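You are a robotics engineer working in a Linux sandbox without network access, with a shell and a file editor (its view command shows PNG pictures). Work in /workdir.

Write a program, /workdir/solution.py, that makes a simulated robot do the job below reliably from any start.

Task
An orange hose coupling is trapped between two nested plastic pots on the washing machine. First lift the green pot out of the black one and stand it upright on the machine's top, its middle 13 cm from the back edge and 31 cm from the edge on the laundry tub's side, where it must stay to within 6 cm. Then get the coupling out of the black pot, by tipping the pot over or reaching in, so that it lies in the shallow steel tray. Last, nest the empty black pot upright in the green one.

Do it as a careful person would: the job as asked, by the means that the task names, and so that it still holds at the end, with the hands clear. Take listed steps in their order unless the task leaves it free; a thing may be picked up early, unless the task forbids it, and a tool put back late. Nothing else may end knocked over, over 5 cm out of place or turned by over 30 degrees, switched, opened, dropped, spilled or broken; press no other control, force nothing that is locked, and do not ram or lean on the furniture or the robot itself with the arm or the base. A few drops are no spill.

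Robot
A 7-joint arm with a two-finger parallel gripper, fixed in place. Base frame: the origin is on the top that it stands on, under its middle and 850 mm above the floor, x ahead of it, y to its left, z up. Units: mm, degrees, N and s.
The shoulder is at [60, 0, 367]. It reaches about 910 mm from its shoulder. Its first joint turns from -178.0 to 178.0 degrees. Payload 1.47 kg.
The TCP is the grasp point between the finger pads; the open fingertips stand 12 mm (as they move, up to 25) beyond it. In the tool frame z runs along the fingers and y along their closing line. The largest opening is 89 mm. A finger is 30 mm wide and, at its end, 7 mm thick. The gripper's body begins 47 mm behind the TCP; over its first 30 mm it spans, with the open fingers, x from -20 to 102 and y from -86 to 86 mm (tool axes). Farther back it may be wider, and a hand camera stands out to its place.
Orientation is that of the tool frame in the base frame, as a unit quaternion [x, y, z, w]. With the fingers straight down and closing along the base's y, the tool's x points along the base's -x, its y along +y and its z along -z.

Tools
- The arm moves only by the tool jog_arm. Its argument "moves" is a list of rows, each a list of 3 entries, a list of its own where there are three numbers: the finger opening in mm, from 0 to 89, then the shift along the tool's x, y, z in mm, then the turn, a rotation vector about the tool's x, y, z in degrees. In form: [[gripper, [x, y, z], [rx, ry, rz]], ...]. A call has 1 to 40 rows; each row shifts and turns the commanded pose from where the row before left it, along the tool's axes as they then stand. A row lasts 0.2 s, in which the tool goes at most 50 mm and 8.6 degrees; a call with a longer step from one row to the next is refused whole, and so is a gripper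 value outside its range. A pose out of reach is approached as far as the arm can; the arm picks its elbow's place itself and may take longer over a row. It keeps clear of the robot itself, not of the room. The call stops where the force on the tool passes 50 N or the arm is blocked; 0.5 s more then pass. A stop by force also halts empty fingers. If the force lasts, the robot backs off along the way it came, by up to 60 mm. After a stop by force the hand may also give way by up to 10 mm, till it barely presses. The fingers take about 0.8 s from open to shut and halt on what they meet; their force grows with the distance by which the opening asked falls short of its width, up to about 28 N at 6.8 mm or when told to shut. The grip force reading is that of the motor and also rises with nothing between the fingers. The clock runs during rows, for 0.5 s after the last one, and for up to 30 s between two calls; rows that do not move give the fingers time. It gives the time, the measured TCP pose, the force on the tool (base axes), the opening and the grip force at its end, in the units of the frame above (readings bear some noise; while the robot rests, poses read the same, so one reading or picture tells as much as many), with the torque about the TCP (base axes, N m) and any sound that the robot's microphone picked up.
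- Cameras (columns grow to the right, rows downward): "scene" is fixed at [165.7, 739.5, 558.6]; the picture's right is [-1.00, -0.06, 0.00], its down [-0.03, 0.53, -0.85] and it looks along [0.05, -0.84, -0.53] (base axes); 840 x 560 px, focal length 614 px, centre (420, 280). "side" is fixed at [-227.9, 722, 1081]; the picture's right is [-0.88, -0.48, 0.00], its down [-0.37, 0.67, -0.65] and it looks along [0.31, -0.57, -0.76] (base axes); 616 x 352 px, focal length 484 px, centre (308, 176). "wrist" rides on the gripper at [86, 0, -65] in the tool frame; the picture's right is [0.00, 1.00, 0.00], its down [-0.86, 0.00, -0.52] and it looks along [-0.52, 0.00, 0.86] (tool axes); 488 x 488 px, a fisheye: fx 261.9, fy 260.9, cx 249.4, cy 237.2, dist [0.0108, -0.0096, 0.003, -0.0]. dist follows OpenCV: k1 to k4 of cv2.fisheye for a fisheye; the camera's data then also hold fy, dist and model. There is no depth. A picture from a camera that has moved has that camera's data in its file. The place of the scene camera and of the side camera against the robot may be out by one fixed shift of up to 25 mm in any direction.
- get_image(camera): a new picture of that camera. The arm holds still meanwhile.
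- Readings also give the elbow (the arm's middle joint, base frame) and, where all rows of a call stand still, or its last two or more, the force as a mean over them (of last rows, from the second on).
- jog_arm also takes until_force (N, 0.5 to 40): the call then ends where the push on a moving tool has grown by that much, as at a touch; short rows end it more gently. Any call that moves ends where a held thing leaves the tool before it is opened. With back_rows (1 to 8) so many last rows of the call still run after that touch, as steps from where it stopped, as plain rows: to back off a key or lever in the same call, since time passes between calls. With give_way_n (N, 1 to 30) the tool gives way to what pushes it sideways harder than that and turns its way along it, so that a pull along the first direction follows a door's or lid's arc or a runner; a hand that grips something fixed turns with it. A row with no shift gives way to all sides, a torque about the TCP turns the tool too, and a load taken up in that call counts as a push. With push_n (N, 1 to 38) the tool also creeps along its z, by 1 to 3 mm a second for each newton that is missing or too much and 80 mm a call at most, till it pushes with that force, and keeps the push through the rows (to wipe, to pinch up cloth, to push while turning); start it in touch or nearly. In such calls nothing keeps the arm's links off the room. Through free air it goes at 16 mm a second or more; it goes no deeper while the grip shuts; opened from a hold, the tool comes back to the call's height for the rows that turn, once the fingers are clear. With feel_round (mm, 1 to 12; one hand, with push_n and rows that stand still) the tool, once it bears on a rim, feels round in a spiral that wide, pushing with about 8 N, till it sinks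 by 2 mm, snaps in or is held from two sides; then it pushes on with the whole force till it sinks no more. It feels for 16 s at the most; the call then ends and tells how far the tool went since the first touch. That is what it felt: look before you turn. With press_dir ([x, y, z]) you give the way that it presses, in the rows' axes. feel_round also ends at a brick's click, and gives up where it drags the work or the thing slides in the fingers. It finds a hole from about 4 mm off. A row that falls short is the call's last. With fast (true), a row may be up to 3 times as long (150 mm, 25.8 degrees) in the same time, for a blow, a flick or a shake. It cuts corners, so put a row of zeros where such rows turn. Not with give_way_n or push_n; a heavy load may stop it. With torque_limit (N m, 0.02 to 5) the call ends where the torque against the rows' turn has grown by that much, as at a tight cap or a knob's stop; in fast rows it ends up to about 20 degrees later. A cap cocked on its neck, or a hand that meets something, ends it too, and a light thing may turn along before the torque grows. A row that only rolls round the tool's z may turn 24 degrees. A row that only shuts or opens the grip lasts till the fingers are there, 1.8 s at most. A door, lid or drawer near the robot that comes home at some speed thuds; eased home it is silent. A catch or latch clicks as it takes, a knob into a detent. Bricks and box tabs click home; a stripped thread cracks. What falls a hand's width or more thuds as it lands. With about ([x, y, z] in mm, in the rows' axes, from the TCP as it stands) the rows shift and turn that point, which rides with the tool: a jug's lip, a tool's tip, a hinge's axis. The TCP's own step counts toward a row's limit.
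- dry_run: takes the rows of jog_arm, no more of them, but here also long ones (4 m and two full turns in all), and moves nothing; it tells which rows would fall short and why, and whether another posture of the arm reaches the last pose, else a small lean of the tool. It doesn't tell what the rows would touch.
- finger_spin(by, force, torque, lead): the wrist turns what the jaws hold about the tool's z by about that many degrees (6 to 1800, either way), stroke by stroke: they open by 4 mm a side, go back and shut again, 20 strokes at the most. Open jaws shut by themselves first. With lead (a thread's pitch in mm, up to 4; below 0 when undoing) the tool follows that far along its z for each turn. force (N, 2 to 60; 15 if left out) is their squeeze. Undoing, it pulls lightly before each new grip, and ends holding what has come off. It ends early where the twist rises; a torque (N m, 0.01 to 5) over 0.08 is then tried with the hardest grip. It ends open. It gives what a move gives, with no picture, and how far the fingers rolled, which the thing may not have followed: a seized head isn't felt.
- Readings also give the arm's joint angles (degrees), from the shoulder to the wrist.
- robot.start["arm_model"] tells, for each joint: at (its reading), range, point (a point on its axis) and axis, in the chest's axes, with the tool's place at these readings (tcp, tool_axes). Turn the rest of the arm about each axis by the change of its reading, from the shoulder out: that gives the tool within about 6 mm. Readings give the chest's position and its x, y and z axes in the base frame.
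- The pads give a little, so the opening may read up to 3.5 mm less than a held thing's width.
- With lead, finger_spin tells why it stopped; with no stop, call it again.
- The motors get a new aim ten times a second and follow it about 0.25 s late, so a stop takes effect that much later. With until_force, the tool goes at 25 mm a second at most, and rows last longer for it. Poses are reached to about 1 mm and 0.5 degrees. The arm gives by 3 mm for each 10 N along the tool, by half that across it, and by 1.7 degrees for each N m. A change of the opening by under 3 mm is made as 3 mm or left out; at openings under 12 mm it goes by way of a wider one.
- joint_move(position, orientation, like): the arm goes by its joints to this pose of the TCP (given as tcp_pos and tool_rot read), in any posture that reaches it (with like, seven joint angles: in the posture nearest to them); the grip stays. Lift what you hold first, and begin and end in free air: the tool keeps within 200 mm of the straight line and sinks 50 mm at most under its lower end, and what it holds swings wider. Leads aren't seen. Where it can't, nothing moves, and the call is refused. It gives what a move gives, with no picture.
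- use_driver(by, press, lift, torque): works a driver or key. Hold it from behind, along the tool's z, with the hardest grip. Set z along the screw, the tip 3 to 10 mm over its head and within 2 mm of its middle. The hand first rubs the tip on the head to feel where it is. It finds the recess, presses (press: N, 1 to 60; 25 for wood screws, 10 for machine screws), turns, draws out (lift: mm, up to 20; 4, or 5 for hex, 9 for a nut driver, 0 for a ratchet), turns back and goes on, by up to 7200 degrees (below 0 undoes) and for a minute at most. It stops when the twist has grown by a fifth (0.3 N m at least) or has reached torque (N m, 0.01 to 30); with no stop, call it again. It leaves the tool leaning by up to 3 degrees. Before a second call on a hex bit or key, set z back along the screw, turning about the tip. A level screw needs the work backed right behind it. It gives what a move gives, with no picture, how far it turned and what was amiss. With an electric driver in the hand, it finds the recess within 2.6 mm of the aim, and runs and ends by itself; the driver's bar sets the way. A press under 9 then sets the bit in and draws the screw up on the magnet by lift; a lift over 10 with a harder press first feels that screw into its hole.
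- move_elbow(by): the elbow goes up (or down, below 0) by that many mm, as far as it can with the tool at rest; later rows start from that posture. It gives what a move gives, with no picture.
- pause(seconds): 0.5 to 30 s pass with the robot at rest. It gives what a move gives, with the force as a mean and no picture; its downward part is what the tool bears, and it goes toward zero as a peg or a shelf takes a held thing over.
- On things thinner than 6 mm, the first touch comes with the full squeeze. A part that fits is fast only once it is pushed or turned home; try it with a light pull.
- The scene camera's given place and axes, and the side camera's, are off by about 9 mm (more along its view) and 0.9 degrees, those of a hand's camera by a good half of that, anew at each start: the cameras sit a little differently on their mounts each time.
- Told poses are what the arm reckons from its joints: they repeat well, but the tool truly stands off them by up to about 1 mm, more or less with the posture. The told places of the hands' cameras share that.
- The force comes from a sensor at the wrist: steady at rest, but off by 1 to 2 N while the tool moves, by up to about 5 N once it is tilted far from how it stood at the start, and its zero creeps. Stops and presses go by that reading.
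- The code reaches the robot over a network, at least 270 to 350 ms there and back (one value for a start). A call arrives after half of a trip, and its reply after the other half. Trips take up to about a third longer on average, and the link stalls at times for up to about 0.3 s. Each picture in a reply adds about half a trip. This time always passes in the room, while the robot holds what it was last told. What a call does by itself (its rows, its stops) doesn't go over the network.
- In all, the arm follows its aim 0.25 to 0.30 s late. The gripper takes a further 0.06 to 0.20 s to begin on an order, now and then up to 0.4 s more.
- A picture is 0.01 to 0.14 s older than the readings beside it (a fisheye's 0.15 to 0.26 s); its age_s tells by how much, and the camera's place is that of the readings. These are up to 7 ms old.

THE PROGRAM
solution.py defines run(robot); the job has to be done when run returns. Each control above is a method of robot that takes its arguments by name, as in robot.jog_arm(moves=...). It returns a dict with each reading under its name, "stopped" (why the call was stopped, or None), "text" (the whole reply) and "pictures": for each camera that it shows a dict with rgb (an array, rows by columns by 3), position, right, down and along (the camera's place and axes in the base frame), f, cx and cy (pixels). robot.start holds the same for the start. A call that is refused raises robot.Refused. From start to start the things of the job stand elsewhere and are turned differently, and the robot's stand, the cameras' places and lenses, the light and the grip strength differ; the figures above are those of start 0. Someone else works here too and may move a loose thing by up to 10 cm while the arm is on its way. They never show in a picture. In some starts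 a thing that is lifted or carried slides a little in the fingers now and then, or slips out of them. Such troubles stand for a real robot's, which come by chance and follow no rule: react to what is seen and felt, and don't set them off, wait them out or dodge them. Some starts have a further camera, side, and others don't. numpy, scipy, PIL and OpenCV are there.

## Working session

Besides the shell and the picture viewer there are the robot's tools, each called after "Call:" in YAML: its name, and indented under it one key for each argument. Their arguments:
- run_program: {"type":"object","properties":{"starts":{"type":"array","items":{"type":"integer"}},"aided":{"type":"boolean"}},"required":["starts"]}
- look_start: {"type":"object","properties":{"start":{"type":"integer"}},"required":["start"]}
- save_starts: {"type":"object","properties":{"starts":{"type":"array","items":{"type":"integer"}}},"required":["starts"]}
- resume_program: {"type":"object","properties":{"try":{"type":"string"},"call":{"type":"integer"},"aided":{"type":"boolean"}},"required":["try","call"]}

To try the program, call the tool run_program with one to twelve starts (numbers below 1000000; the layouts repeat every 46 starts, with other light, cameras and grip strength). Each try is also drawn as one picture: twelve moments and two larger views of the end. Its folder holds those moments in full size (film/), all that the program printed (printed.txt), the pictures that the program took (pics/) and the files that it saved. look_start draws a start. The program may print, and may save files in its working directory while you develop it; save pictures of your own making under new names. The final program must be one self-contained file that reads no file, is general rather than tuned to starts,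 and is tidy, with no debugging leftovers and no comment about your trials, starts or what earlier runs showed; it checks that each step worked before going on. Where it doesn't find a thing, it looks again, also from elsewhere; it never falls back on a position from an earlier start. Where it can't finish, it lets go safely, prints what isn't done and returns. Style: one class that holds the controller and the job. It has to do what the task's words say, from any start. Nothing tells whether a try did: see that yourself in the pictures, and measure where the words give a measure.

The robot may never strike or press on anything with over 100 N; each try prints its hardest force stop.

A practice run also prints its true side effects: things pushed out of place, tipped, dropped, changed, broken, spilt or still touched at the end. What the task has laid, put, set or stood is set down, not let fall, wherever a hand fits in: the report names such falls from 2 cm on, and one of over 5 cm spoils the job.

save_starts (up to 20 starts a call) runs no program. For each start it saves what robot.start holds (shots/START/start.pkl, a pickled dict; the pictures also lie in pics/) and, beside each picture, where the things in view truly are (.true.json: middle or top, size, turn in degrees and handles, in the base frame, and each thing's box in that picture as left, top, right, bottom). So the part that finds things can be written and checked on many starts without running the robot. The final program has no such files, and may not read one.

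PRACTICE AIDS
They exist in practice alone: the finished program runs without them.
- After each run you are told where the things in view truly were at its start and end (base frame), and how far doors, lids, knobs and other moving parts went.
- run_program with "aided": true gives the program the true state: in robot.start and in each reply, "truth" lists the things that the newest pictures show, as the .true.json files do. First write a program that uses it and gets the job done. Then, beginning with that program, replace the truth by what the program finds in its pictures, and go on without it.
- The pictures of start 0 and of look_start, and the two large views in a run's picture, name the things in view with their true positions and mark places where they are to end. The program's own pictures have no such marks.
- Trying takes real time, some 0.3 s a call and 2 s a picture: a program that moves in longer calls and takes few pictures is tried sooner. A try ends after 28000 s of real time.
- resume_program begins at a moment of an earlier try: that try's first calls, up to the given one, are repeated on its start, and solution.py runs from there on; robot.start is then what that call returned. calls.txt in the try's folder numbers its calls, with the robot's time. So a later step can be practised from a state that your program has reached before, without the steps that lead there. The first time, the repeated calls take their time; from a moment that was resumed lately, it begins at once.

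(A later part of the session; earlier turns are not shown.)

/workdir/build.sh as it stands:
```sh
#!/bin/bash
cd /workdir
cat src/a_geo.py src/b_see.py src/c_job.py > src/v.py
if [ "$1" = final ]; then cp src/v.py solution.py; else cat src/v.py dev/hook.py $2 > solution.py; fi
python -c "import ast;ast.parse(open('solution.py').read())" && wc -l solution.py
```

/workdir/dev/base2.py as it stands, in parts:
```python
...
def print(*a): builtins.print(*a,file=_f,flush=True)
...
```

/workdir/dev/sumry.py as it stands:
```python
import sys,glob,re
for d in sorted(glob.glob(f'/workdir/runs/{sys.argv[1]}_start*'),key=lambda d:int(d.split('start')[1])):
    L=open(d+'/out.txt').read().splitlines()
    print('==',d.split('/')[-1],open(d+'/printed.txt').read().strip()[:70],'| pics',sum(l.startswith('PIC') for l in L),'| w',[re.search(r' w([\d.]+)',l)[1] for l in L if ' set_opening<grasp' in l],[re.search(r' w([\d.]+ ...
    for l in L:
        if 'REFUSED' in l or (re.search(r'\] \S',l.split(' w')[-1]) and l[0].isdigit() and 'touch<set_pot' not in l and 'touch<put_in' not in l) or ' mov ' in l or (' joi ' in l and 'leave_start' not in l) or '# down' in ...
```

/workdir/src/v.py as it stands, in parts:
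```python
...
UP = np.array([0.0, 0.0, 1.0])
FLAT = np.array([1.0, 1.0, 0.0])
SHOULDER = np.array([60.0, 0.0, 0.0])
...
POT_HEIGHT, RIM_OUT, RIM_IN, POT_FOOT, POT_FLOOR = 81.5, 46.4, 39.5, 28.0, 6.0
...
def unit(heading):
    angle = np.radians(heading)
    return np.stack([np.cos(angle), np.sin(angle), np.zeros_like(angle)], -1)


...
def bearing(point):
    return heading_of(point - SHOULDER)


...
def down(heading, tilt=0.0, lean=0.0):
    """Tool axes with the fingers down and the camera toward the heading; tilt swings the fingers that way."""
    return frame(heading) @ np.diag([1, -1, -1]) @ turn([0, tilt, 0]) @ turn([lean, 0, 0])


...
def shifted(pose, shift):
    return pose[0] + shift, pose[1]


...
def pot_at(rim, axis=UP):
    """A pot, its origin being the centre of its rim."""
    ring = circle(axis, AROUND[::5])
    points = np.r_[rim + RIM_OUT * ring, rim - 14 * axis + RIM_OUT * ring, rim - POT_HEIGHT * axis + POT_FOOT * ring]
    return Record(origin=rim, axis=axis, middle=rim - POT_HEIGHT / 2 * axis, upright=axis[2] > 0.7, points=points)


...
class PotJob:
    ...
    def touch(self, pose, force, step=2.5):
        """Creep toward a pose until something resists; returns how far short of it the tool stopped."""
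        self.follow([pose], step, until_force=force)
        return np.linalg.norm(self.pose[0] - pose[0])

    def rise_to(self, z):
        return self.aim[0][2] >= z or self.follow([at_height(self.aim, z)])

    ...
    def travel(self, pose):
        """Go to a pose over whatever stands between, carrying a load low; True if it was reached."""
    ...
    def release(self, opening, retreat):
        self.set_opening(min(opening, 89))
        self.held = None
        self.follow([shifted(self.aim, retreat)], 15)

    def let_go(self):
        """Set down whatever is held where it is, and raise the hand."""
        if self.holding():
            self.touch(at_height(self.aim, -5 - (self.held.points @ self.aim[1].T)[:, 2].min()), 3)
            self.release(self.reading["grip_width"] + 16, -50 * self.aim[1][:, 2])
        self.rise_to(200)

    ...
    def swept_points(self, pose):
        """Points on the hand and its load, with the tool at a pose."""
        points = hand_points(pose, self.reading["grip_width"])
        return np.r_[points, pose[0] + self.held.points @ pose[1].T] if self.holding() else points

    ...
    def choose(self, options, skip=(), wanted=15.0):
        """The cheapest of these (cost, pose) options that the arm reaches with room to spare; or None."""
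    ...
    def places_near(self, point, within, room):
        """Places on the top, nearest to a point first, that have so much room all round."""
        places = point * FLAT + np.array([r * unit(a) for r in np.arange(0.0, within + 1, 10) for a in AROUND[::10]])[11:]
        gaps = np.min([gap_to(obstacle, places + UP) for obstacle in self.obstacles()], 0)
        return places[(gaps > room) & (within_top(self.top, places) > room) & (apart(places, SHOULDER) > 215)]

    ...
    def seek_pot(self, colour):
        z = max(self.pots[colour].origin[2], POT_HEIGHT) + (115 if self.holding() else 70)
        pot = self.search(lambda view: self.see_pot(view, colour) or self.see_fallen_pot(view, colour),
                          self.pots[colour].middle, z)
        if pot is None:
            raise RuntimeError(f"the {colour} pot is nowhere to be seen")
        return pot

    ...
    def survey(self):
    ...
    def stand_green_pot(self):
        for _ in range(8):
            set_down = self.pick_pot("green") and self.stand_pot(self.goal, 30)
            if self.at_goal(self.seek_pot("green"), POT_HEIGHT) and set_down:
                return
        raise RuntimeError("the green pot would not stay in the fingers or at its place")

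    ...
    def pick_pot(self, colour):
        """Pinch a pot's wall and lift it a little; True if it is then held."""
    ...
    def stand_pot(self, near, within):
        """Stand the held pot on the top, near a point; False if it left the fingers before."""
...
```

Call:
run_program:
  starts: [7,9,12,13,14,15,16,17,18,19,20,21]
  aided: true

```text
start 7: the program ran to its end; ended at 220 s after 82 calls; force stops 0; side effects: none; picture: runs/013_start7/film.png
truly, at the start (base frame, mm): plastic pot middle [259.0, 231.0, 93.0], turned -135.0 degrees; washing machine top top [180.0, -67.0, 0.0], turned -135.0 degrees; parts tray middle [387.0, 90.0, 11.0], turned -135.0 degrees; plastic pot middle [259.0, 231.0, 41.0], turned -135.0 degrees; hand towel middle [209.0, -342.0, 447.0], its own corners [[287.0, -257.0, 334.0], [123.0, -407.0, 339.0], [138.0, -422.0, 332.0], [294.0, -271.0, 338.0]], 6% lying open; hex nut middle [356.0, 74.0, 8.0], turned -95.0 degrees; sponge middle [500.0, -23.0, 16.0]; hex nut middle [391.0, 87.0, 8.0], turned -115.0 degrees; hex nut middle [404.0, 122.0, 8.0], turned -135.0 degrees
truly, at the end (base frame, mm): plastic pot middle [272.0, -180.0, 41.0], turned 155.0 degrees; washing machine top top [180.0, -67.0, 0.0], turned -135.0 degrees; hose coupling middle [397.0, 61.0, 17.0], turned 127.0 degrees; parts tray middle [388.0, 90.0, 11.0], turned -135.0 degrees; plastic pot middle [272.0, -180.0, 65.0], turned 155.0 degrees; hex nut middle [358.0, 73.0, 8.0], turned -95.0 degrees; hex nut middle [406.0, 121.0, 8.0], turned -135.0 degrees; hex nut middle [392.0, 87.0, 8.0], turned -114.0 degrees
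truly, parts that move: washing machine soap drawer slides from 0 (shut) to 200 (open) mm: 0 at the start, 0 to 0 on the way, 0 at the end; washing machine program dial turns from 0 (shut) to 315 (open) degrees: 0 at the start, 0 to 0 on the way, 0 at the end; cold tap turns from 0 (shut) to 85 (open) degrees: 0 at the start, 0 to 0 on the way, 0 at the end; washing machine power button slides from 0 (shut) to 2 (open) mm: -0 at the start, -0 to -0 on the way, -0 at the end; tap spout turns from 0 (shut) to 60 (open) degrees: 0 at the start, 0 to 0 on the way, 0 at the end
Done: the coupling lies in the tray and the black pot is nested in the green one.

start 9: the program ran to its end; ended at 214 s after 85 calls; force stops 0; side effects: none; picture: runs/013_start9/film.png
truly, at the start (base frame, mm): plastic pot middle [229.0, 201.0, 93.0], turned -135.0 degrees; washing machine top top [251.0, 4.0, 0.0], turned -135.0 degrees; parts tray middle [356.0, 59.0, 11.0], turned -135.0 degrees; plastic pot middle [229.0, 201.0, 41.0], turned -135.0 degrees; hex nut middle [374.0, 91.0, 8.0], turned -135.0 degrees; tap spout middle [830.0, 344.0, 280.0], turned to 0.0 degrees (shut 0.0, open 60.0)
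truly, at the end (base frame, mm): plastic pot middle [335.0, -110.0, 41.0], turned 158.0 degrees; washing machine top top [251.0, 4.0, 0.0], turned -135.0 degrees; hose coupling middle [366.0, 29.0, 19.0], turned 138.0 degrees; parts tray middle [359.0, 58.0, 11.0], turned -135.0 degrees; plastic pot middle [335.0, -110.0, 68.0], turned 152.0 degrees; hex nut middle [329.0, 42.0, 8.0], turned -95.0 degrees; hex nut middle [377.0, 90.0, 8.0], turned -135.0 degrees; hex nut middle [364.0, 57.0, 8.0], turned -114.0 degrees
truly, parts that move: tap spout turns from 0 (shut) to 60 (open) degrees: 0 at the start, 0 to 0 on the way, 0 at the end; washing machine soap drawer slides from 0 (shut) to 200 (open) mm: 0 at the start, 0 to 0 on the way, 0 at the end; washing machine program dial turns from 0 (shut) to 315 (open) degrees: 0 at the start, 0 to 0 on the way, 0 at the end; washing machine power button slides from 0 (shut) to 2 (open) mm: -0 at the start, -0 to -0 on the way, -0 at the end; washing machine start button slides from 0 (shut) to 2 (open) mm: -0 at the start, -0 to -0 on the way, -0 at the end
Done: the coupling lies in the tray and the black pot is nested in the green one.

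start 12: the program ran to its end; ended at 207 s after 79 calls; force stops 0; side effects: none; picture: runs/013_start12/film.png
truly, at the start (base frame, mm): plastic pot middle [327.0, 298.0, 93.0], turned -135.0 degrees; washing machine top top [251.0, 4.0, 0.0], turned -135.0 degrees; parts tray middle [454.0, 157.0, 11.0], turned -135.0 degrees; plastic pot middle [327.0, 298.0, 41.0], turned -135.0 degrees; hand towel middle [280.0, -272.0, 447.0], its own corners [[357.0, -186.0, 334.0], [194.0, -336.0, 339.0], [208.0, -351.0, 332.0], [365.0, -200.0, 338.0]], 6% lying open; hex nut middle [424.0, 141.0, 8.0], turned -95.0 degrees; sponge middle [567.0, 44.0, 16.0]; hex nut middle [458.0, 154.0, 8.0], turned -115.0 degrees; hex nut middle [472.0, 189.0, 8.0], turned -135.0 degrees
truly, at the end (base frame, mm): plastic pot middle [346.0, -107.0, 41.0], turned 158.0 degrees; washing machine top top [251.0, 4.0, 0.0], turned -135.0 degrees; hose coupling middle [450.0, 126.0, 19.0], turned 131.0 degrees; parts tray middle [454.0, 154.0, 11.0], turned -135.0 degrees; plastic pot middle [346.0, -107.0, 66.0], turned 159.0 degrees
truly, parts that move: washing machine soap drawer slides from 0 (shut) to 200 (open) mm: 0 at the start, 0 to 0 on the way, 0 at the end; washing machine program dial turns from 0 (shut) to 315 (open) degrees: 0 at the start, 0 to 0 on the way, 0 at the end; washing machine power button slides from 0 (shut) to 2 (open) mm: -0 at the start, -0 to -0 on the way, -0 at the end; cold tap turns from 0 (shut) to 85 (open) degrees: 0 at the start, 0 to 0 on the way, 0 at the end; tap spout turns from 0 (shut) to 60 (open) degrees: 0 at the start, 0 to 0 on the way, 0 at the end
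Done: the coupling lies in the tray and the black pot is nested in the green one.

start 13: the program ran to its end; ended at 227 s after 82 calls; force stops 0; side effects: none; picture: runs/013_start13/film.png
truly, at the start (base frame, mm): plastic pot middle [198.0, 297.0, 93.0], turned -135.0 degrees; washing machine top top [180.0, 4.0, 0.0], turned -135.0 degrees; parts tray middle [325.0, 156.0, 11.0], turned -135.0 degrees; plastic pot middle [198.0, 297.0, 41.0], turned -135.0 degrees; hex nut middle [343.0, 187.0, 8.0], turned -135.0 degrees; hex nut middle [329.0, 153.0, 8.0], turned -115.0 degrees; hex nut middle [295.0, 139.0, 8.0], turned -95.0 degrees; tap spout middle [759.0, 344.0, 280.0], turned to 0.0 degrees (shut 0.0, open 60.0); sponge middle [438.0, 43.0, 16.0]
truly, at the end (base frame, mm): plastic pot middle [278.0, -106.0, 41.0], turned 134.0 degrees; washing machine top top [180.0, 4.0, 0.0], turned -135.0 degrees; hose coupling middle [317.0, 185.0, 17.0], turned 155.0 degrees; parts tray middle [325.0, 156.0, 11.0], turned -135.0 degrees; plastic pot middle [278.0, -106.0, 66.0], turned 134.0 degrees; hex nut middle [295.0, 139.0, 8.0], turned -95.0 degrees; hex nut middle [330.0, 153.0, 8.0], turned -115.0 degrees; hex nut middle [344.0, 188.0, 8.0], turned -136.0 degrees
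truly, parts that move: tap spout turns from 0 (shut) to 60 (open) degrees: 0 at the start, 0 to 0 on the way, 0 at the end; washing machine soap drawer slides from 0 (shut) to 200 (open) mm: 0 at the start, 0 to 0 on the way, 0 at the end; washing machine program dial turns from 0 (shut) to 315 (open) degrees: 0 at the start, 0 to 0 on the way, 0 at the end; washing machine power button slides from 0 (shut) to 2 (open) mm: -0 at the start, -0 to -0 on the way, -0 at the end; cold tap turns from 0 (shut) to 85 (open) degrees: 0 at the start, 0 to 0 on the way, 0 at the end
Done: the coupling lies in the tray and the black pot is nested in the green one.

start 14: the program ran to its end; ended at 211 s after 79 calls; force stops 0; side effects: none; picture: runs/013_start14/film.png
truly, at the start (base frame, mm): plastic pot middle [267.0, 238.0, 93.0], turned -135.0 degrees; washing machine top top [251.0, 4.0, 0.0], turned -135.0 degrees; parts tray middle [394.0, 97.0, 11.0], turned -135.0 degrees; plastic pot middle [267.0, 238.0, 41.0], turned -135.0 degrees; hand towel middle [280.0, -271.0, 447.0], its own corners [[359.0, -188.0, 332.0], [195.0, -338.0, 339.0], [210.0, -353.0, 332.0], [367.0, -198.0, 339.0]], 6% lying open; hex nut middle [363.0, 81.0, 8.0], turned -95.0 degrees; sponge middle [507.0, -16.0, 16.0]; hex nut middle [398.0, 94.0, 8.0], turned -115.0 degrees
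truly, at the end (base frame, mm): plastic pot middle [340.0, -110.0, 41.0], turned 159.0 degrees; washing machine top top [251.0, 4.0, 0.0], turned -135.0 degrees; hose coupling middle [401.0, 66.0, 18.0], turned 134.0 degrees; parts tray middle [397.0, 96.0, 11.0], turned -135.0 degrees; plastic pot middle [340.0, -110.0, 66.0], turned 159.0 degrees; hex nut middle [366.0, 80.0, 8.0], turned -95.0 degrees; hex nut middle [414.0, 128.0, 8.0], turned -135.0 degrees; hex nut middle [401.0, 94.0, 8.0], turned -114.0 degrees
truly, parts that move: washing machine soap drawer slides from 0 (shut) to 200 (open) mm: 0 at the start, 0 to 0 on the way, 0 at the end; washing machine program dial turns from 0 (shut) to 315 (open) degrees: 0 at the start, 0 to 0 on the way, 0 at the end; cold tap turns from 0 (shut) to 85 (open) degrees: 0 at the start, 0 to 0 on the way, 0 at the end
Done: the coupling lies in the tray and the black pot is nested in the green one.

start 15: the program ran to its end; ended at 223 s after 84 calls; force stops 0; side effects: none; picture: runs/013_start15/film.png
truly, at the start (base frame, mm): plastic pot middle [284.0, 30.0, 93.0], turned 180.0 degrees; washing machine top top [180.0, -125.0, 0.0], turned 180.0 degrees; parts tray middle [274.0, -160.0, 11.0], turned 180.0 degrees; plastic pot middle [284.0, 30.0, 41.0], turned 180.0 degrees
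truly, at the end (base frame, mm): plastic pot middle [170.0, -257.0, 41.0], turned 107.0 degrees; washing machine top top [180.0, -125.0, 0.0], turned 180.0 degrees; hose coupling middle [263.0, -188.0, 17.0], turned 73.0 degrees; parts tray middle [274.0, -160.0, 11.0], turned 180.0 degrees; plastic pot middle [170.0, -257.0, 66.0], turned 107.0 degrees; hex nut middle [309.0, -150.0, 8.0], turned 180.0 degrees; hex nut middle [241.0, -150.0, 8.0], turned -140.0 degrees; hex nut middle [276.0, -164.0, 8.0], turned -159.0 degrees
truly, parts that move: washing machine soap drawer slides from 0 (shut) to 200 (open) mm: 0 at the start, 0 to 0 on the way, 0 at the end; washing machine program dial turns from 0 (shut) to 315 (open) degrees: 0 at the start, 0 to 0 on the way, 0 at the end
Done: the coupling lies in the tray and the black pot is nested in the green one.

start 16: the program ran to its end; ended at 251 s after 98 calls; force stops 0; side effects: none; picture: runs/013_start16/film.png
truly, at the start (base frame, mm): plastic pot middle [288.0, 330.0, 93.0], turned -135.0 degrees; washing machine top top [216.0, 39.0, 0.0], turned -135.0 degrees; parts tray middle [415.0, 189.0, 11.0], turned -135.0 degrees; plastic pot middle [288.0, 330.0, 41.0], turned -135.0 degrees; hand towel middle [244.0, -236.0, 447.0], its own corners [[322.0, -151.0, 334.0], [159.0, -301.0, 339.0], [173.0, -316.0, 332.0], [330.0, -165.0, 338.0]], 6% lying open; hex nut middle [385.0, 173.0, 8.0], turned -95.0 degrees; sponge middle [528.0, 76.0, 16.0]; hex nut middle [419.0, 186.0, 8.0], turned -115.0 degrees; hex nut middle [433.0, 221.0, 8.0], turned -135.0 degrees
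truly, at the end (base frame, mm): plastic pot middle [314.0, -71.0, 41.0], turned 157.0 degrees; washing machine top top [216.0, 39.0, 0.0], turned -135.0 degrees; hose coupling middle [448.0, 184.0, 17.0], turned 49.0 degrees; parts tray middle [418.0, 191.0, 11.0], turned -134.0 degrees; plastic pot middle [314.0, -70.0, 66.0], turned 157.0 degrees; hex nut middle [387.0, 174.0, 8.0], turned -94.0 degrees; hand towel middle [244.0, -236.0, 447.0], its own corners [[322.0, -151.0, 334.0], [159.0, -301.0, 339.0], [173.0, -316.0, 332.0], [330.0, -165.0, 338.0]], 6% lying open
truly, parts that move: washing machine soap drawer slides from 0 (shut) to 200 (open) mm: 0 at the start, 0 to 0 on the way, 0 at the end; washing machine program dial turns from 0 (shut) to 315 (open) degrees: 0 at the start, 0 to 0 on the way, 0 at the end; washing machine power button slides from 0 (shut) to 2 (open) mm: -0 at the start, -0 to -0 on the way, -0 at the end; cold tap turns from 0 (shut) to 85 (open) degrees: 0 at the start, 0 to 0 on the way, 0 at the end
Done: the coupling lies in the tray and the black pot is nested in the green one.

start 17: the program ran to its end; ended at 217 s after 83 calls; force stops 0; side effects: none; picture: runs/013_start17/film.png
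truly, at the start (base frame, mm): plastic pot middle [211.0, 253.0, 93.0], turned -135.0 degrees; washing machine top top [216.0, 39.0, 0.0], turned -135.0 degrees; parts tray middle [338.0, 112.0, 11.0], turned -135.0 degrees; plastic pot middle [211.0, 253.0, 41.0], turned -135.0 degrees; hex nut middle [356.0, 144.0, 8.0], turned -135.0 degrees; hex nut middle [342.0, 109.0, 8.0], turned -115.0 degrees; hex nut middle [308.0, 96.0, 8.0], turned -95.0 degrees; washing machine soap drawer middle [207.0, 310.0, -80.0], slid to 0.0 (shut 0.0, open 200.0)
truly, at the end (base frame, mm): plastic pot middle [304.0, -69.0, 41.0], turned 150.0 degrees; washing machine top top [216.0, 39.0, 0.0], turned -135.0 degrees; hose coupling middle [328.0, 136.0, 17.0], turned 151.0 degrees; parts tray middle [338.0, 112.0, 11.0], turned -135.0 degrees; plastic pot middle [304.0, -69.0, 66.0], turned 150.0 degrees; hex nut middle [307.0, 95.0, 8.0], turned -95.0 degrees; hex nut middle [356.0, 144.0, 8.0], turned -135.0 degrees; hex nut middle [342.0, 109.0, 8.0], turned -115.0 degrees
truly, parts that move: washing machine soap drawer slides from 0 (shut) to 200 (open) mm: 0 at the start, 0 to 0 on the way, 0 at the end; washing machine program dial turns from 0 (shut) to 315 (open) degrees: 0 at the start, 0 to 0 on the way, 0 at the end
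Done: the coupling lies in the tray and the black pot is nested in the green one.

start 18: the program ran to its end; ended at 202 s after 78 calls; force stops 0; side effects: none; picture: runs/013_start18/film.png
truly, at the start (base frame, mm): plastic pot middle [327.0, 239.0, 93.0], turned -135.0 degrees; washing machine top top [251.0, 4.0, 0.0], turned -135.0 degrees; parts tray middle [454.0, 98.0, 11.0], turned -135.0 degrees; plastic pot middle [327.0, 239.0, 41.0], turned -135.0 degrees; hex nut middle [472.0, 129.0, 8.0], turned -135.0 degrees; hex nut middle [424.0, 81.0, 8.0], turned -95.0 degrees; hex nut middle [458.0, 95.0, 8.0], turned -115.0 degrees
truly, at the end (base frame, mm): plastic pot middle [349.0, -109.0, 41.0], turned 162.0 degrees; washing machine top top [251.0, 4.0, 0.0], turned -135.0 degrees; hose coupling middle [461.0, 67.0, 17.0], turned 119.0 degrees; parts tray middle [454.0, 97.0, 11.0], turned -135.0 degrees; plastic pot middle [349.0, -108.0, 66.0], turned 162.0 degrees; hand towel middle [280.0, -272.0, 447.0], its own corners [[357.0, -186.0, 334.0], [194.0, -336.0, 339.0], [208.0, -351.0, 332.0], [365.0, -200.0, 338.0]], 6% lying open; hex nut middle [424.0, 81.0, 8.0], turned -95.0 degrees
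truly, parts that move: washing machine soap drawer slides from 0 (shut) to 200 (open) mm: 0 at the start, 0 to 0 on the way, 0 at the end; washing machine program dial turns from 0 (shut) to 315 (open) degrees: 0 at the start, 0 to 0 on the way, 0 at the end; cold tap turns from 0 (shut) to 85 (open) degrees: 0 at the start, 0 to 0 on the way, 0 at the end
Done: the coupling lies in the tray and the black pot is nested in the green one.

start 19: the program ran to its end; ended at 220 s after 84 calls; force stops 0; side effects: none; picture: runs/013_start19/film.png
truly, at the start (base frame, mm): plastic pot middle [206.0, 248.0, 93.0], turned -135.0 degrees; washing machine top top [216.0, 39.0, 0.0], turned -135.0 degrees; parts tray middle [333.0, 107.0, 11.0], turned -135.0 degrees; plastic pot middle [206.0, 248.0, 41.0], turned -135.0 degrees; hand towel middle [244.0, -236.0, 447.0], its own corners [[322.0, -151.0, 334.0], [159.0, -301.0, 339.0], [173.0, -316.0, 332.0], [330.0, -165.0, 338.0]], 6% lying open
truly, at the end (base frame, mm): plastic pot middle [305.0, -72.0, 41.0], turned 150.0 degrees; washing machine top top [216.0, 39.0, 0.0], turned -135.0 degrees; hose coupling middle [327.0, 141.0, 17.0], turned 152.0 degrees; parts tray middle [332.0, 107.0, 11.0], turned -135.0 degrees; plastic pot middle [305.0, -72.0, 66.0], turned 149.0 degrees; hex nut middle [302.0, 91.0, 8.0], turned -95.0 degrees; hex nut middle [352.0, 139.0, 8.0], turned -137.0 degrees; hex nut middle [337.0, 104.0, 8.0], turned -115.0 degrees
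truly, parts that move: washing machine soap drawer slides from 0 (shut) to 200 (open) mm: 0 at the start, 0 to 0 on the way, 0 at the end; washing machine program dial turns from 0 (shut) to 315 (open) degrees: 0 at the start, 0 to 0 on the way, 0 at the end
Done: the coupling lies in the tray and the black pot is nested in the green one.

start 20: the program ran to its end; ended at 218 s after 82 calls; force stops 0; side effects: none; picture: runs/013_start20/film.png
truly, at the start (base frame, mm): plastic pot middle [204.0, 291.0, 93.0], turned -135.0 degrees; washing machine top top [216.0, -32.0, 0.0], turned -135.0 degrees; parts tray middle [331.0, 150.0, 11.0], turned -135.0 degrees; plastic pot middle [204.0, 291.0, 41.0], turned -135.0 degrees; tap spout middle [795.0, 308.0, 280.0], turned to 0.0 degrees (shut 0.0, open 60.0)
truly, at the end (base frame, mm): plastic pot middle [314.0, -139.0, 41.0], turned 136.0 degrees; washing machine top top [216.0, -32.0, 0.0], turned -135.0 degrees; hose coupling middle [326.0, 125.0, 22.0], turned 68.0 degrees; parts tray middle [332.0, 150.0, 11.0], turned -135.0 degrees; plastic pot middle [313.0, -139.0, 66.0], turned 137.0 degrees; hex nut middle [301.0, 134.0, 8.0], turned -95.0 degrees; hex nut middle [336.0, 147.0, 8.0], turned -115.0 degrees; hex nut middle [350.0, 182.0, 8.0], turned -135.0 degrees
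truly, parts that move: tap spout turns from 0 (shut) to 60 (open) degrees: 0 at the start, 0 to 0 on the way, 0 at the end; washing machine soap drawer slides from 0 (shut) to 200 (open) mm: 0 at the start, 0 to 0 on the way, 0 at the end; washing machine program dial turns from 0 (shut) to 315 (open) degrees: 0 at the start, 0 to 0 on the way, 0 at the end; cold tap turns from 0 (shut) to 85 (open) degrees: 0 at the start, 0 to 0 on the way, 0 at the end
Done: the coupling lies in the tray and the black pot is nested in the green one.

start 21: the program ran to its end; ended at 218 s after 82 calls; force stops 0; side effects: none; picture: runs/013_start21/film.png
truly, at the start (base frame, mm): plastic pot middle [285.0, 210.0, 93.0], turned -135.0 degrees; washing machine top top [216.0, -32.0, 0.0], turned -135.0 degrees; parts tray middle [412.0, 69.0, 11.0], turned -135.0 degrees; plastic pot middle [285.0, 210.0, 41.0], turned -135.0 degrees; hex nut middle [430.0, 100.0, 8.0], turned -135.0 degrees; hex nut middle [382.0, 52.0, 8.0], turned -95.0 degrees; hex nut middle [416.0, 66.0, 8.0], turned -115.0 degrees
truly, at the end (base frame, mm): plastic pot middle [311.0, -144.0, 41.0], turned 150.0 degrees; washing machine top top [216.0, -32.0, 0.0], turned -135.0 degrees; hose coupling middle [423.0, 42.0, 19.0], turned 139.0 degrees; parts tray middle [415.0, 68.0, 11.0], turned -135.0 degrees; plastic pot middle [311.0, -143.0, 66.0], turned 150.0 degrees; hex nut middle [384.0, 52.0, 8.0], turned -95.0 degrees
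truly, parts that move: washing machine soap drawer slides from 0 (shut) to 200 (open) mm: 0 at the start, 0 to 0 on the way, 0 at the end; washing machine program dial turns from 0 (shut) to 315 (open) degrees: 0 at the start, 0 to 0 on the way, 0 at the end; washing machine power button slides from 0 (shut) to 2 (open) mm: -0 at the start, -0 to -0 on the way, -0 at the end; cold tap turns from 0 (shut) to 85 (open) degrees: 0 at the start, 0 to 0 on the way, 0 at the end
Done: the coupling lies in the tray and the black pot is nested in the green one.
```

```bash
cd /workdir && cp -r src src_013 && python dev/sumry.py 013 | cut -c1-260; awk '/pick_coupling/{f=1} f' runs/013_start16/out.txt | cut -c1-170 | head -60
```

```text
== 013_start7 Done: the coupling lies in the tray and the black pot is nested in the | pics 20 | w [] ['4.0', '22.8', '3.2']
== 013_start9 Done: the coupling lies in the tray and the black pot is nested in the | pics 20 | w [] ['3.2', '3.2', '24.8', '6.8']
== 013_start12 Done: the coupling lies in the tray and the black pot is nested in the | pics 20 | w [] ['5.3', '24.8', '3.6']
== 013_start13 Done: the coupling lies in the tray and the black pot is nested in the | pics 20 | w [] ['9.6', '25.3', '9.6']
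== 013_start14 Done: the coupling lies in the tray and the black pot is nested in the | pics 20 | w [] ['4.0', '24.8', '3.2']
== 013_start15 Done: the coupling lies in the tray and the black pot is nested in the | pics 20 | w [] ['6.4', '20.0', '6.4']
== 013_start16 Done: the coupling lies in the tray and the black pot is nested in the | pics 23 | w [] ['7.6', '21.2', '6.8']
    128 jog travel<put_in_tray<lay_coupling [370,243,99] F[0,0,0] w0.0 [49,17,-9,139,-8,30,102] stopped in row 4: the held thing left the tool; the commande
    182 joi swing_to<travel<look_down_on<search [385,160,200] F[0,0,0] w29.2 [26,-8,0,149,0,39,0] 
== 013_start17 Done: the coupling lies in the tray and the black pot is nested in the | pics 20 | w [] ['9.2', '27.3', '8.8']
== 013_start18 Done: the coupling lies in the tray and the black pot is nested in the | pics 20 | w [] ['5.6', '24.9', '4.5']
== 013_start19 Done: the coupling lies in the tray and the black pot is nested in the | pics 20 | w [] ['8.9', '26.5', '9.2']
    REFUSED joint_move swing_to<leave_start<survey it found no way there; nothing moved
    40 joi swing_to<travel<calibrate<survey [210,248,215] F[0,0,0] w88.8 [57,-26,2,162,1,44,64] 
== 013_start20 Done: the coupling lies in the tray and the black pot is nested in the | pics 20 | w [] ['9.2', '25.3', '8.8']
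== 013_start21 Done: the coupling lies in the tray and the black pot is nested in the | pics 20 | w [] ['3.6', '24.3', '3.3']
105 jog set_opening<pick_coupling<lay_coupling [241,264,148] F[0,0,0] w33.6 [44,-7,12,160,2,27,-1] 
107 jog travel<pick_coupling<lay_coupling [287,331,138] F[0,0,0] w33.6 [43,8,12,144,-4,28,4] 
PIC10 pick_coupling<lay_coupling [(plas,[312,-70,41],0),(hose,[288,330,29],0),(part,[415,189,11],0),(plas,[288,330,41],0)]
  # see_pot black [288.3,330.4,81.0]
114 jog touch<take<pick_coupling<lay_coupling [287,330,59] F[0,0,0] w33.6 [49,23,5,142,-9,15,7] 
115 jog set_opening<take<pick_coupling<lay_coupling [287,330,59] F[0,0,0] w26.8 [49,23,5,142,-9,15,7] 
117 jog take<pick_coupling<lay_coupling [287,330,74] F[0,0,0] w26.8 [48,20,6,143,-8,17,6] 
120 jog travel<look_down_on<search<put_in_tray [330,287,154] F[0,0,0] w26.8 [44,4,3,145,-1,31,47] 
123 jog travel<look_down_on<search<put_in_tray [361,245,114] F[0,0,0] w25.6 [42,11,-3,146,1,23,86] 
PIC11 look_down_on<search<put_in_tray<lay_coupling [(plas,[312,-70,41],0),(hose,[362,246,83],0),(part,[415,189,11],0),(plas,[288,330,41],0)]
128 jog travel<put_in_tray<lay_coupling [370,243,99] F[0,0,0] w0.0 [49,17,-9,139,-8,30,102] stopped in row 4: the held thing left the tool; the commande
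130 jog travel<look_down_on<search<seek_coupling [338,214,135] F[0,0,0] w0.0 [45,1,-6,154,-10,25,56] 
133 jog travel<look_down_on<search<seek_coupling [306,186,150] F[0,0,0] w0.0 [46,-9,-9,162,-3,28,2] 
PIC12 look_down_on<search<seek_coupling<lay_coupling [(plas,[312,-70,41],0),(hose,[363,240,23],0),(part,[415,189,11],0),(plas,[288,330,41],0)]
  # see_pot black [288.2,330.0,80.8]
  # see_coupling top [363.0,240.4,22.5] up=True 0.2
140 jog set_opening<pick_coupling<lay_coupling [305,186,150] F[0,0,0] w34.0 [46,-9,-9,162,-3,28,2] 
142 jog travel<pick_coupling<lay_coupling [363,240,135] F[0,0,0] w34.0 [47,7,-8,146,2,27,-1] 
PIC13 pick_coupling<lay_coupling [(plas,[312,-70,41],0),(hose,[363,240,23],0),(part,[415,189,11],0),(plas,[288,330,41],0)]
  # see_coupling top [361.0,239.4,22.5] up=True 0.6
148 jog touch<take<pick_coupling<lay_coupling [362,240,55] F[0,0,0] w34.0 [46,22,-5,145,9,13,-7] 
150 jog set_opening<take<pick_coupling<lay_coupling [362,240,55] F[0,0,0] w24.4 [46,22,-5,145,9,13,-7] 
151 jog take<pick_coupling<lay_coupling [362,240,69] F[0,0,0] w24.4 [46,19,-6,146,8,15,-6] 
154 jog travel<look_down_on<search<put_in_tray [362,243,99] F[0,0,0] w24.4 [56,14,-15,146,10,21,39] 
156 jog travel<look_down_on<search<put_in_tray [360,245,115] F[0,0,0] w24.4 [64,12,-23,146,12,24,78] 
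PIC14 look_down_on<search<put_in_tray<lay_coupling [(plas,[312,-70,41],0),(hose,[361,245,83],0),(part,[415,189,11],0),(plas,[288,330,41],0)]
163 jog travel<put_in_tray<lay_coupling [401,212,99] F[0,0,0] w24.4 [94,25,-57,149,-54,4,74] 
166 jog travel<put_in_tray<lay_coupling [436,177,90] F[0,0,0] w24.4 [68,75,-50,151,-19,-94,-1] 
PIC15 put_in_tray<lay_coupling [(plas,[312,-70,41],0),(hose,[456,193,71],53),(part,[415,189,11],0),(plas,[288,330,41],0)]
168 jog put_in_tray<lay_coupling [436,177,76] F[0,0,0] w24.4 [67,77,-47,149,-17,-94,-1] 
171 jog touch<put_in_tray<lay_coupling [436,177,50] F[0,0,1] w21.2 [65,81,-43,146,-13,-95,-3] stopped in row 14: the force on the tool changed by as much 
  # down [-0.1 -0.7  1.8] [  5. -23.  48.]
173 jog set_opening<release<put_in_tray<lay_coupling [436,178,50] F[0,-1,0] w29.2 [65,80,-43,146,-13,-94,-3] 
175 jog release<put_in_tray<lay_coupling [417,161,98] F[0,-1,0] w29.2 [59,67,-43,156,-22,-95,-14] 
179 jog travel<look_down_on<search<seek_coupling [386,160,151] F[0,0,0] w29.2 [92,1,-65,151,2,29,-1] 
180 jog rise_to<travel<look_down_on<search [387,160,201] F[0,0,0] w29.2 [84,-15,-59,148,-20,41,15] 
182 joi swing_to<travel<look_down_on<search [385,160,200] F[0,0,0] w29.2 [26,-8,0,149,0,39,0] 
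183 jog travel<look_down_on<search<seek_coupling [386,160,150] F[0,0,0] w29.2 [26,0,0,151,0,29,0] 
PIC16 look_down_on<search<seek_coupling<lay_coupling [(plas,[312,-70,41],0),(hose,[448,184,17],106),(part,[418,191,11],0),(plas,[288,330,41],0)]
  # see_pot black [287.1,331.4,80.1]
  # see_coupling tray [447.2,183.6,16.6] up=False 0.7
190 jog travel<look_down_on<search<seek_pot [242,265,151] F[0,0,0] w29.2 [41,-7,15,159,4,28,-2] 
PIC17 look_down_on<search<seek_pot<nest_black_pot [(plas,[312,-70,41],0),(hose,[448,184,17],106),(part,[418,191,11],0),(plas,[288,330,41],0)]
  # see_pot black [288.7,330.2,81.7]
193 jog set_opening<pick_pot<nest_black_pot [242,265,151] F[0,0,0] w36.0 [41,-7,15,159,4,28,-2] 
195 jog travel<pick_pot<nest_black_pot [246,360,139] F[0,0,0] w36.0 [46,11,20,140,-26,35,33] 
PIC18 pick_pot<nest_black_pot [(plas,[312,-70,41],0),(hose,[448,184,17],106),(part,[418,191,11],0),(plas,[288,330,41],0)]
  # see_pot black [288.0,330.3,81.1]
199 jog touch<take<pick_pot<nest_black_pot [254,354,85] F[0,0,0] w36.0 [48,20,15,139,-37,28,40] 
201 jog set_opening<take<pick_pot<nest_black_pot [254,354,85] F[0,0,0] w7.6 [48,20,15,139,-37,28,40] 
202 jog take<pick_pot<nest_black_pot [254,354,101] F[0,0,0] w7.6 [47,17,17,139,-34,30,38] 
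206 jog travel<look_down_on<search<seek_pot [331,167,133] F[0,0,0] w6.8 [28,-2,6,156,-8,30,50] 
210 jog travel<look_down_on<search<seek_pot [292,8,197] F[0,0,0] w6.8 [6,-39,-5,173,-4,46,80] 
PIC19 look_down_on<search<seek_pot<put_in_green_pot [(plas,[312,-70,41],0),(hose,[448,184,17],106),(part,[418,191,11],0),(plas,[260,-1,145],11)]
  # see_pot green [312.3,-69.5,81.4]
213 jog travel<set_pot_down<put_in_green_pot<nest_black_pot [309,-10,196] F[0,0,0] w6.8 [9,-30,-9,167,-12,47,55] 
215 jog travel<set_pot_down<put_in_green_pot<nest_black_pot [323,-29,192] F[0,0,0] w6.8 [11,-25,-11,165,-22,45,33] 
PIC20 see_held_pot<set_pot_down<put_in_green_pot<nest_black_pot [(plas,[312,-70,41],0),(hose,[448,184,17],106),(part,[418,191,11],0),(plas,[312,-70,147],0)]
219 jog set_pot_down<put_in_green_pot<nest_black_pot [323,-29,192] F[0,0,0] w6.8 [10,-26,-10,166,-23,45,34] 
227 jog touch<set_pot_down<put_in_green_pot<nest_black_pot [324,-28,110] F[-1,0,0] w6.8 [6,-5,-10,167,-34,23,43] stopped in row 35: the force on the tool changed by as mu
```

View /workdir/runs/013_start20/film.png

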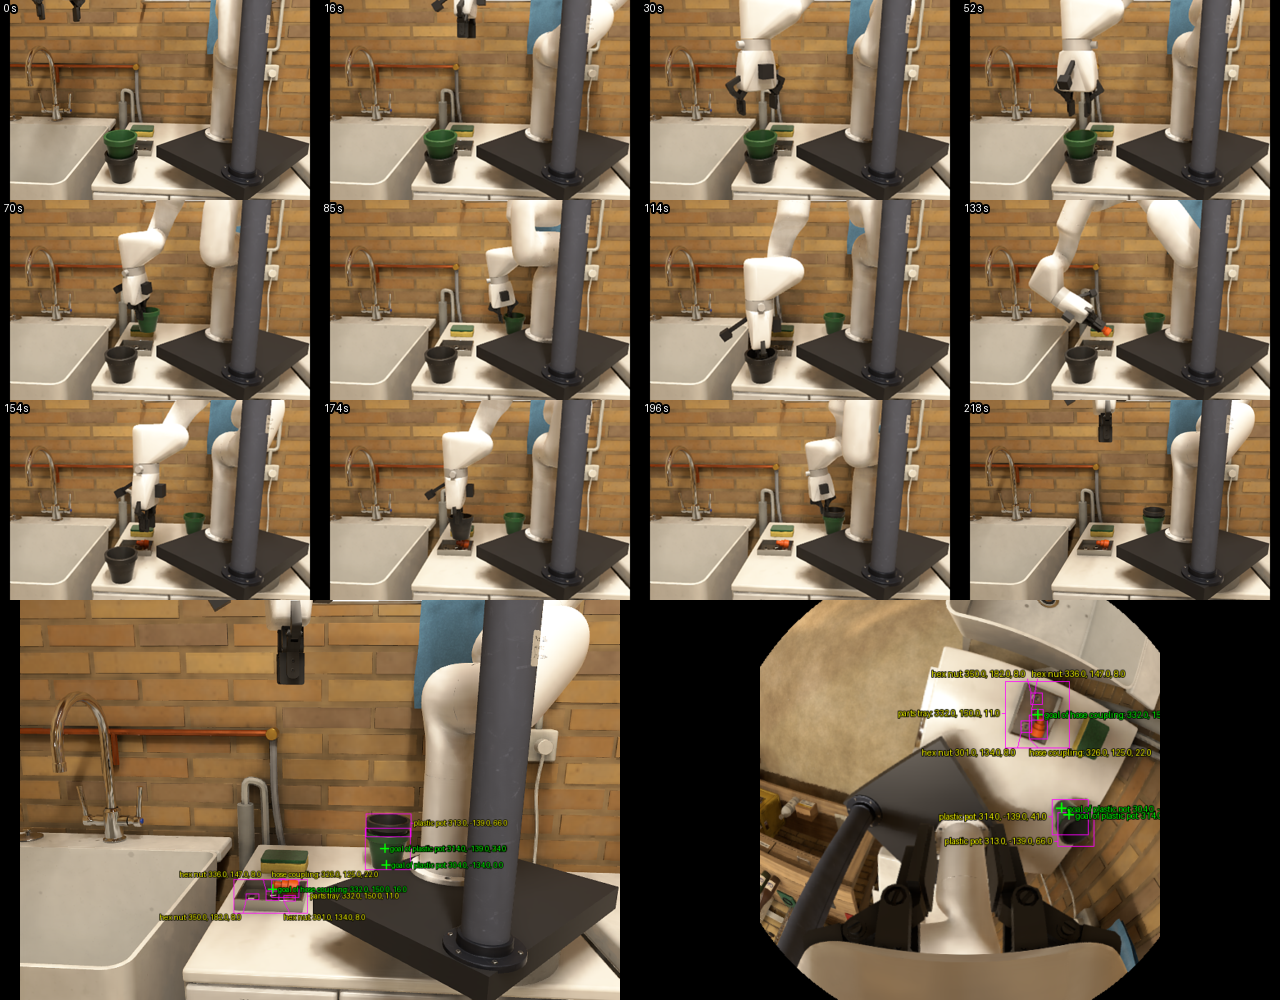

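```bash
cd /workdir && cat > dev/x_topple.py <<'EOF'


def topple(job, colour, near, heading):
    """lay a pot on its side with its mouth toward heading"""
    assert job.pick_pot(colour)
    for place in job.places_near(near, 200, 72)[::7]:
      for h in heading + np.array([0, 20, -20, 40, -40]):
        for cam, lean in ((h + 90, 55), (h - 90, -62)):
            axes = down(cam, 0, lean)
            pts = job.held.points @ axes.T
            pose = (place - pts.mean(0) * FLAT, axes)
            pose = shifted(pose, (4 - job.swept_points(pose)[:, 2].min()) * UP)
            if job.choose([(0, pose)]) is not None:
                job.say("topple", colour, place.round(), h, lean)
                job.travel(shifted(pose, 50 * UP))
                job.touch(pose, 4, 4)
                job.release(50, -70 * job.aim[1][:, 2] + 30 * UP)
                job.pots[colour] = pot_at(place + POT_HEIGHT * UP)
                job.rise_to(200)
                return
    job.say("no topple pose")
    job.stand_pot(near, 200)


def DEV(job):
    k = int(abs(job.robot.start["tcp_pos"][0] * 10))
    job.survey()
    near = (job.goal + job.pots["black"].middle) / 2
    near = SHOULDER + 260 * unit(bearing(near))
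    topple(job, "green", near, bearing(near) + [60, 120, -60, -120, 180][k % 5])
    job.seek_pot("green")
    try:
        job.stand_green_pot()
    except RuntimeError as e:
        print(e); job.let_go()
EOF
./build.sh dev dev/x_topple.py
```

```text
1282 solution.py
```

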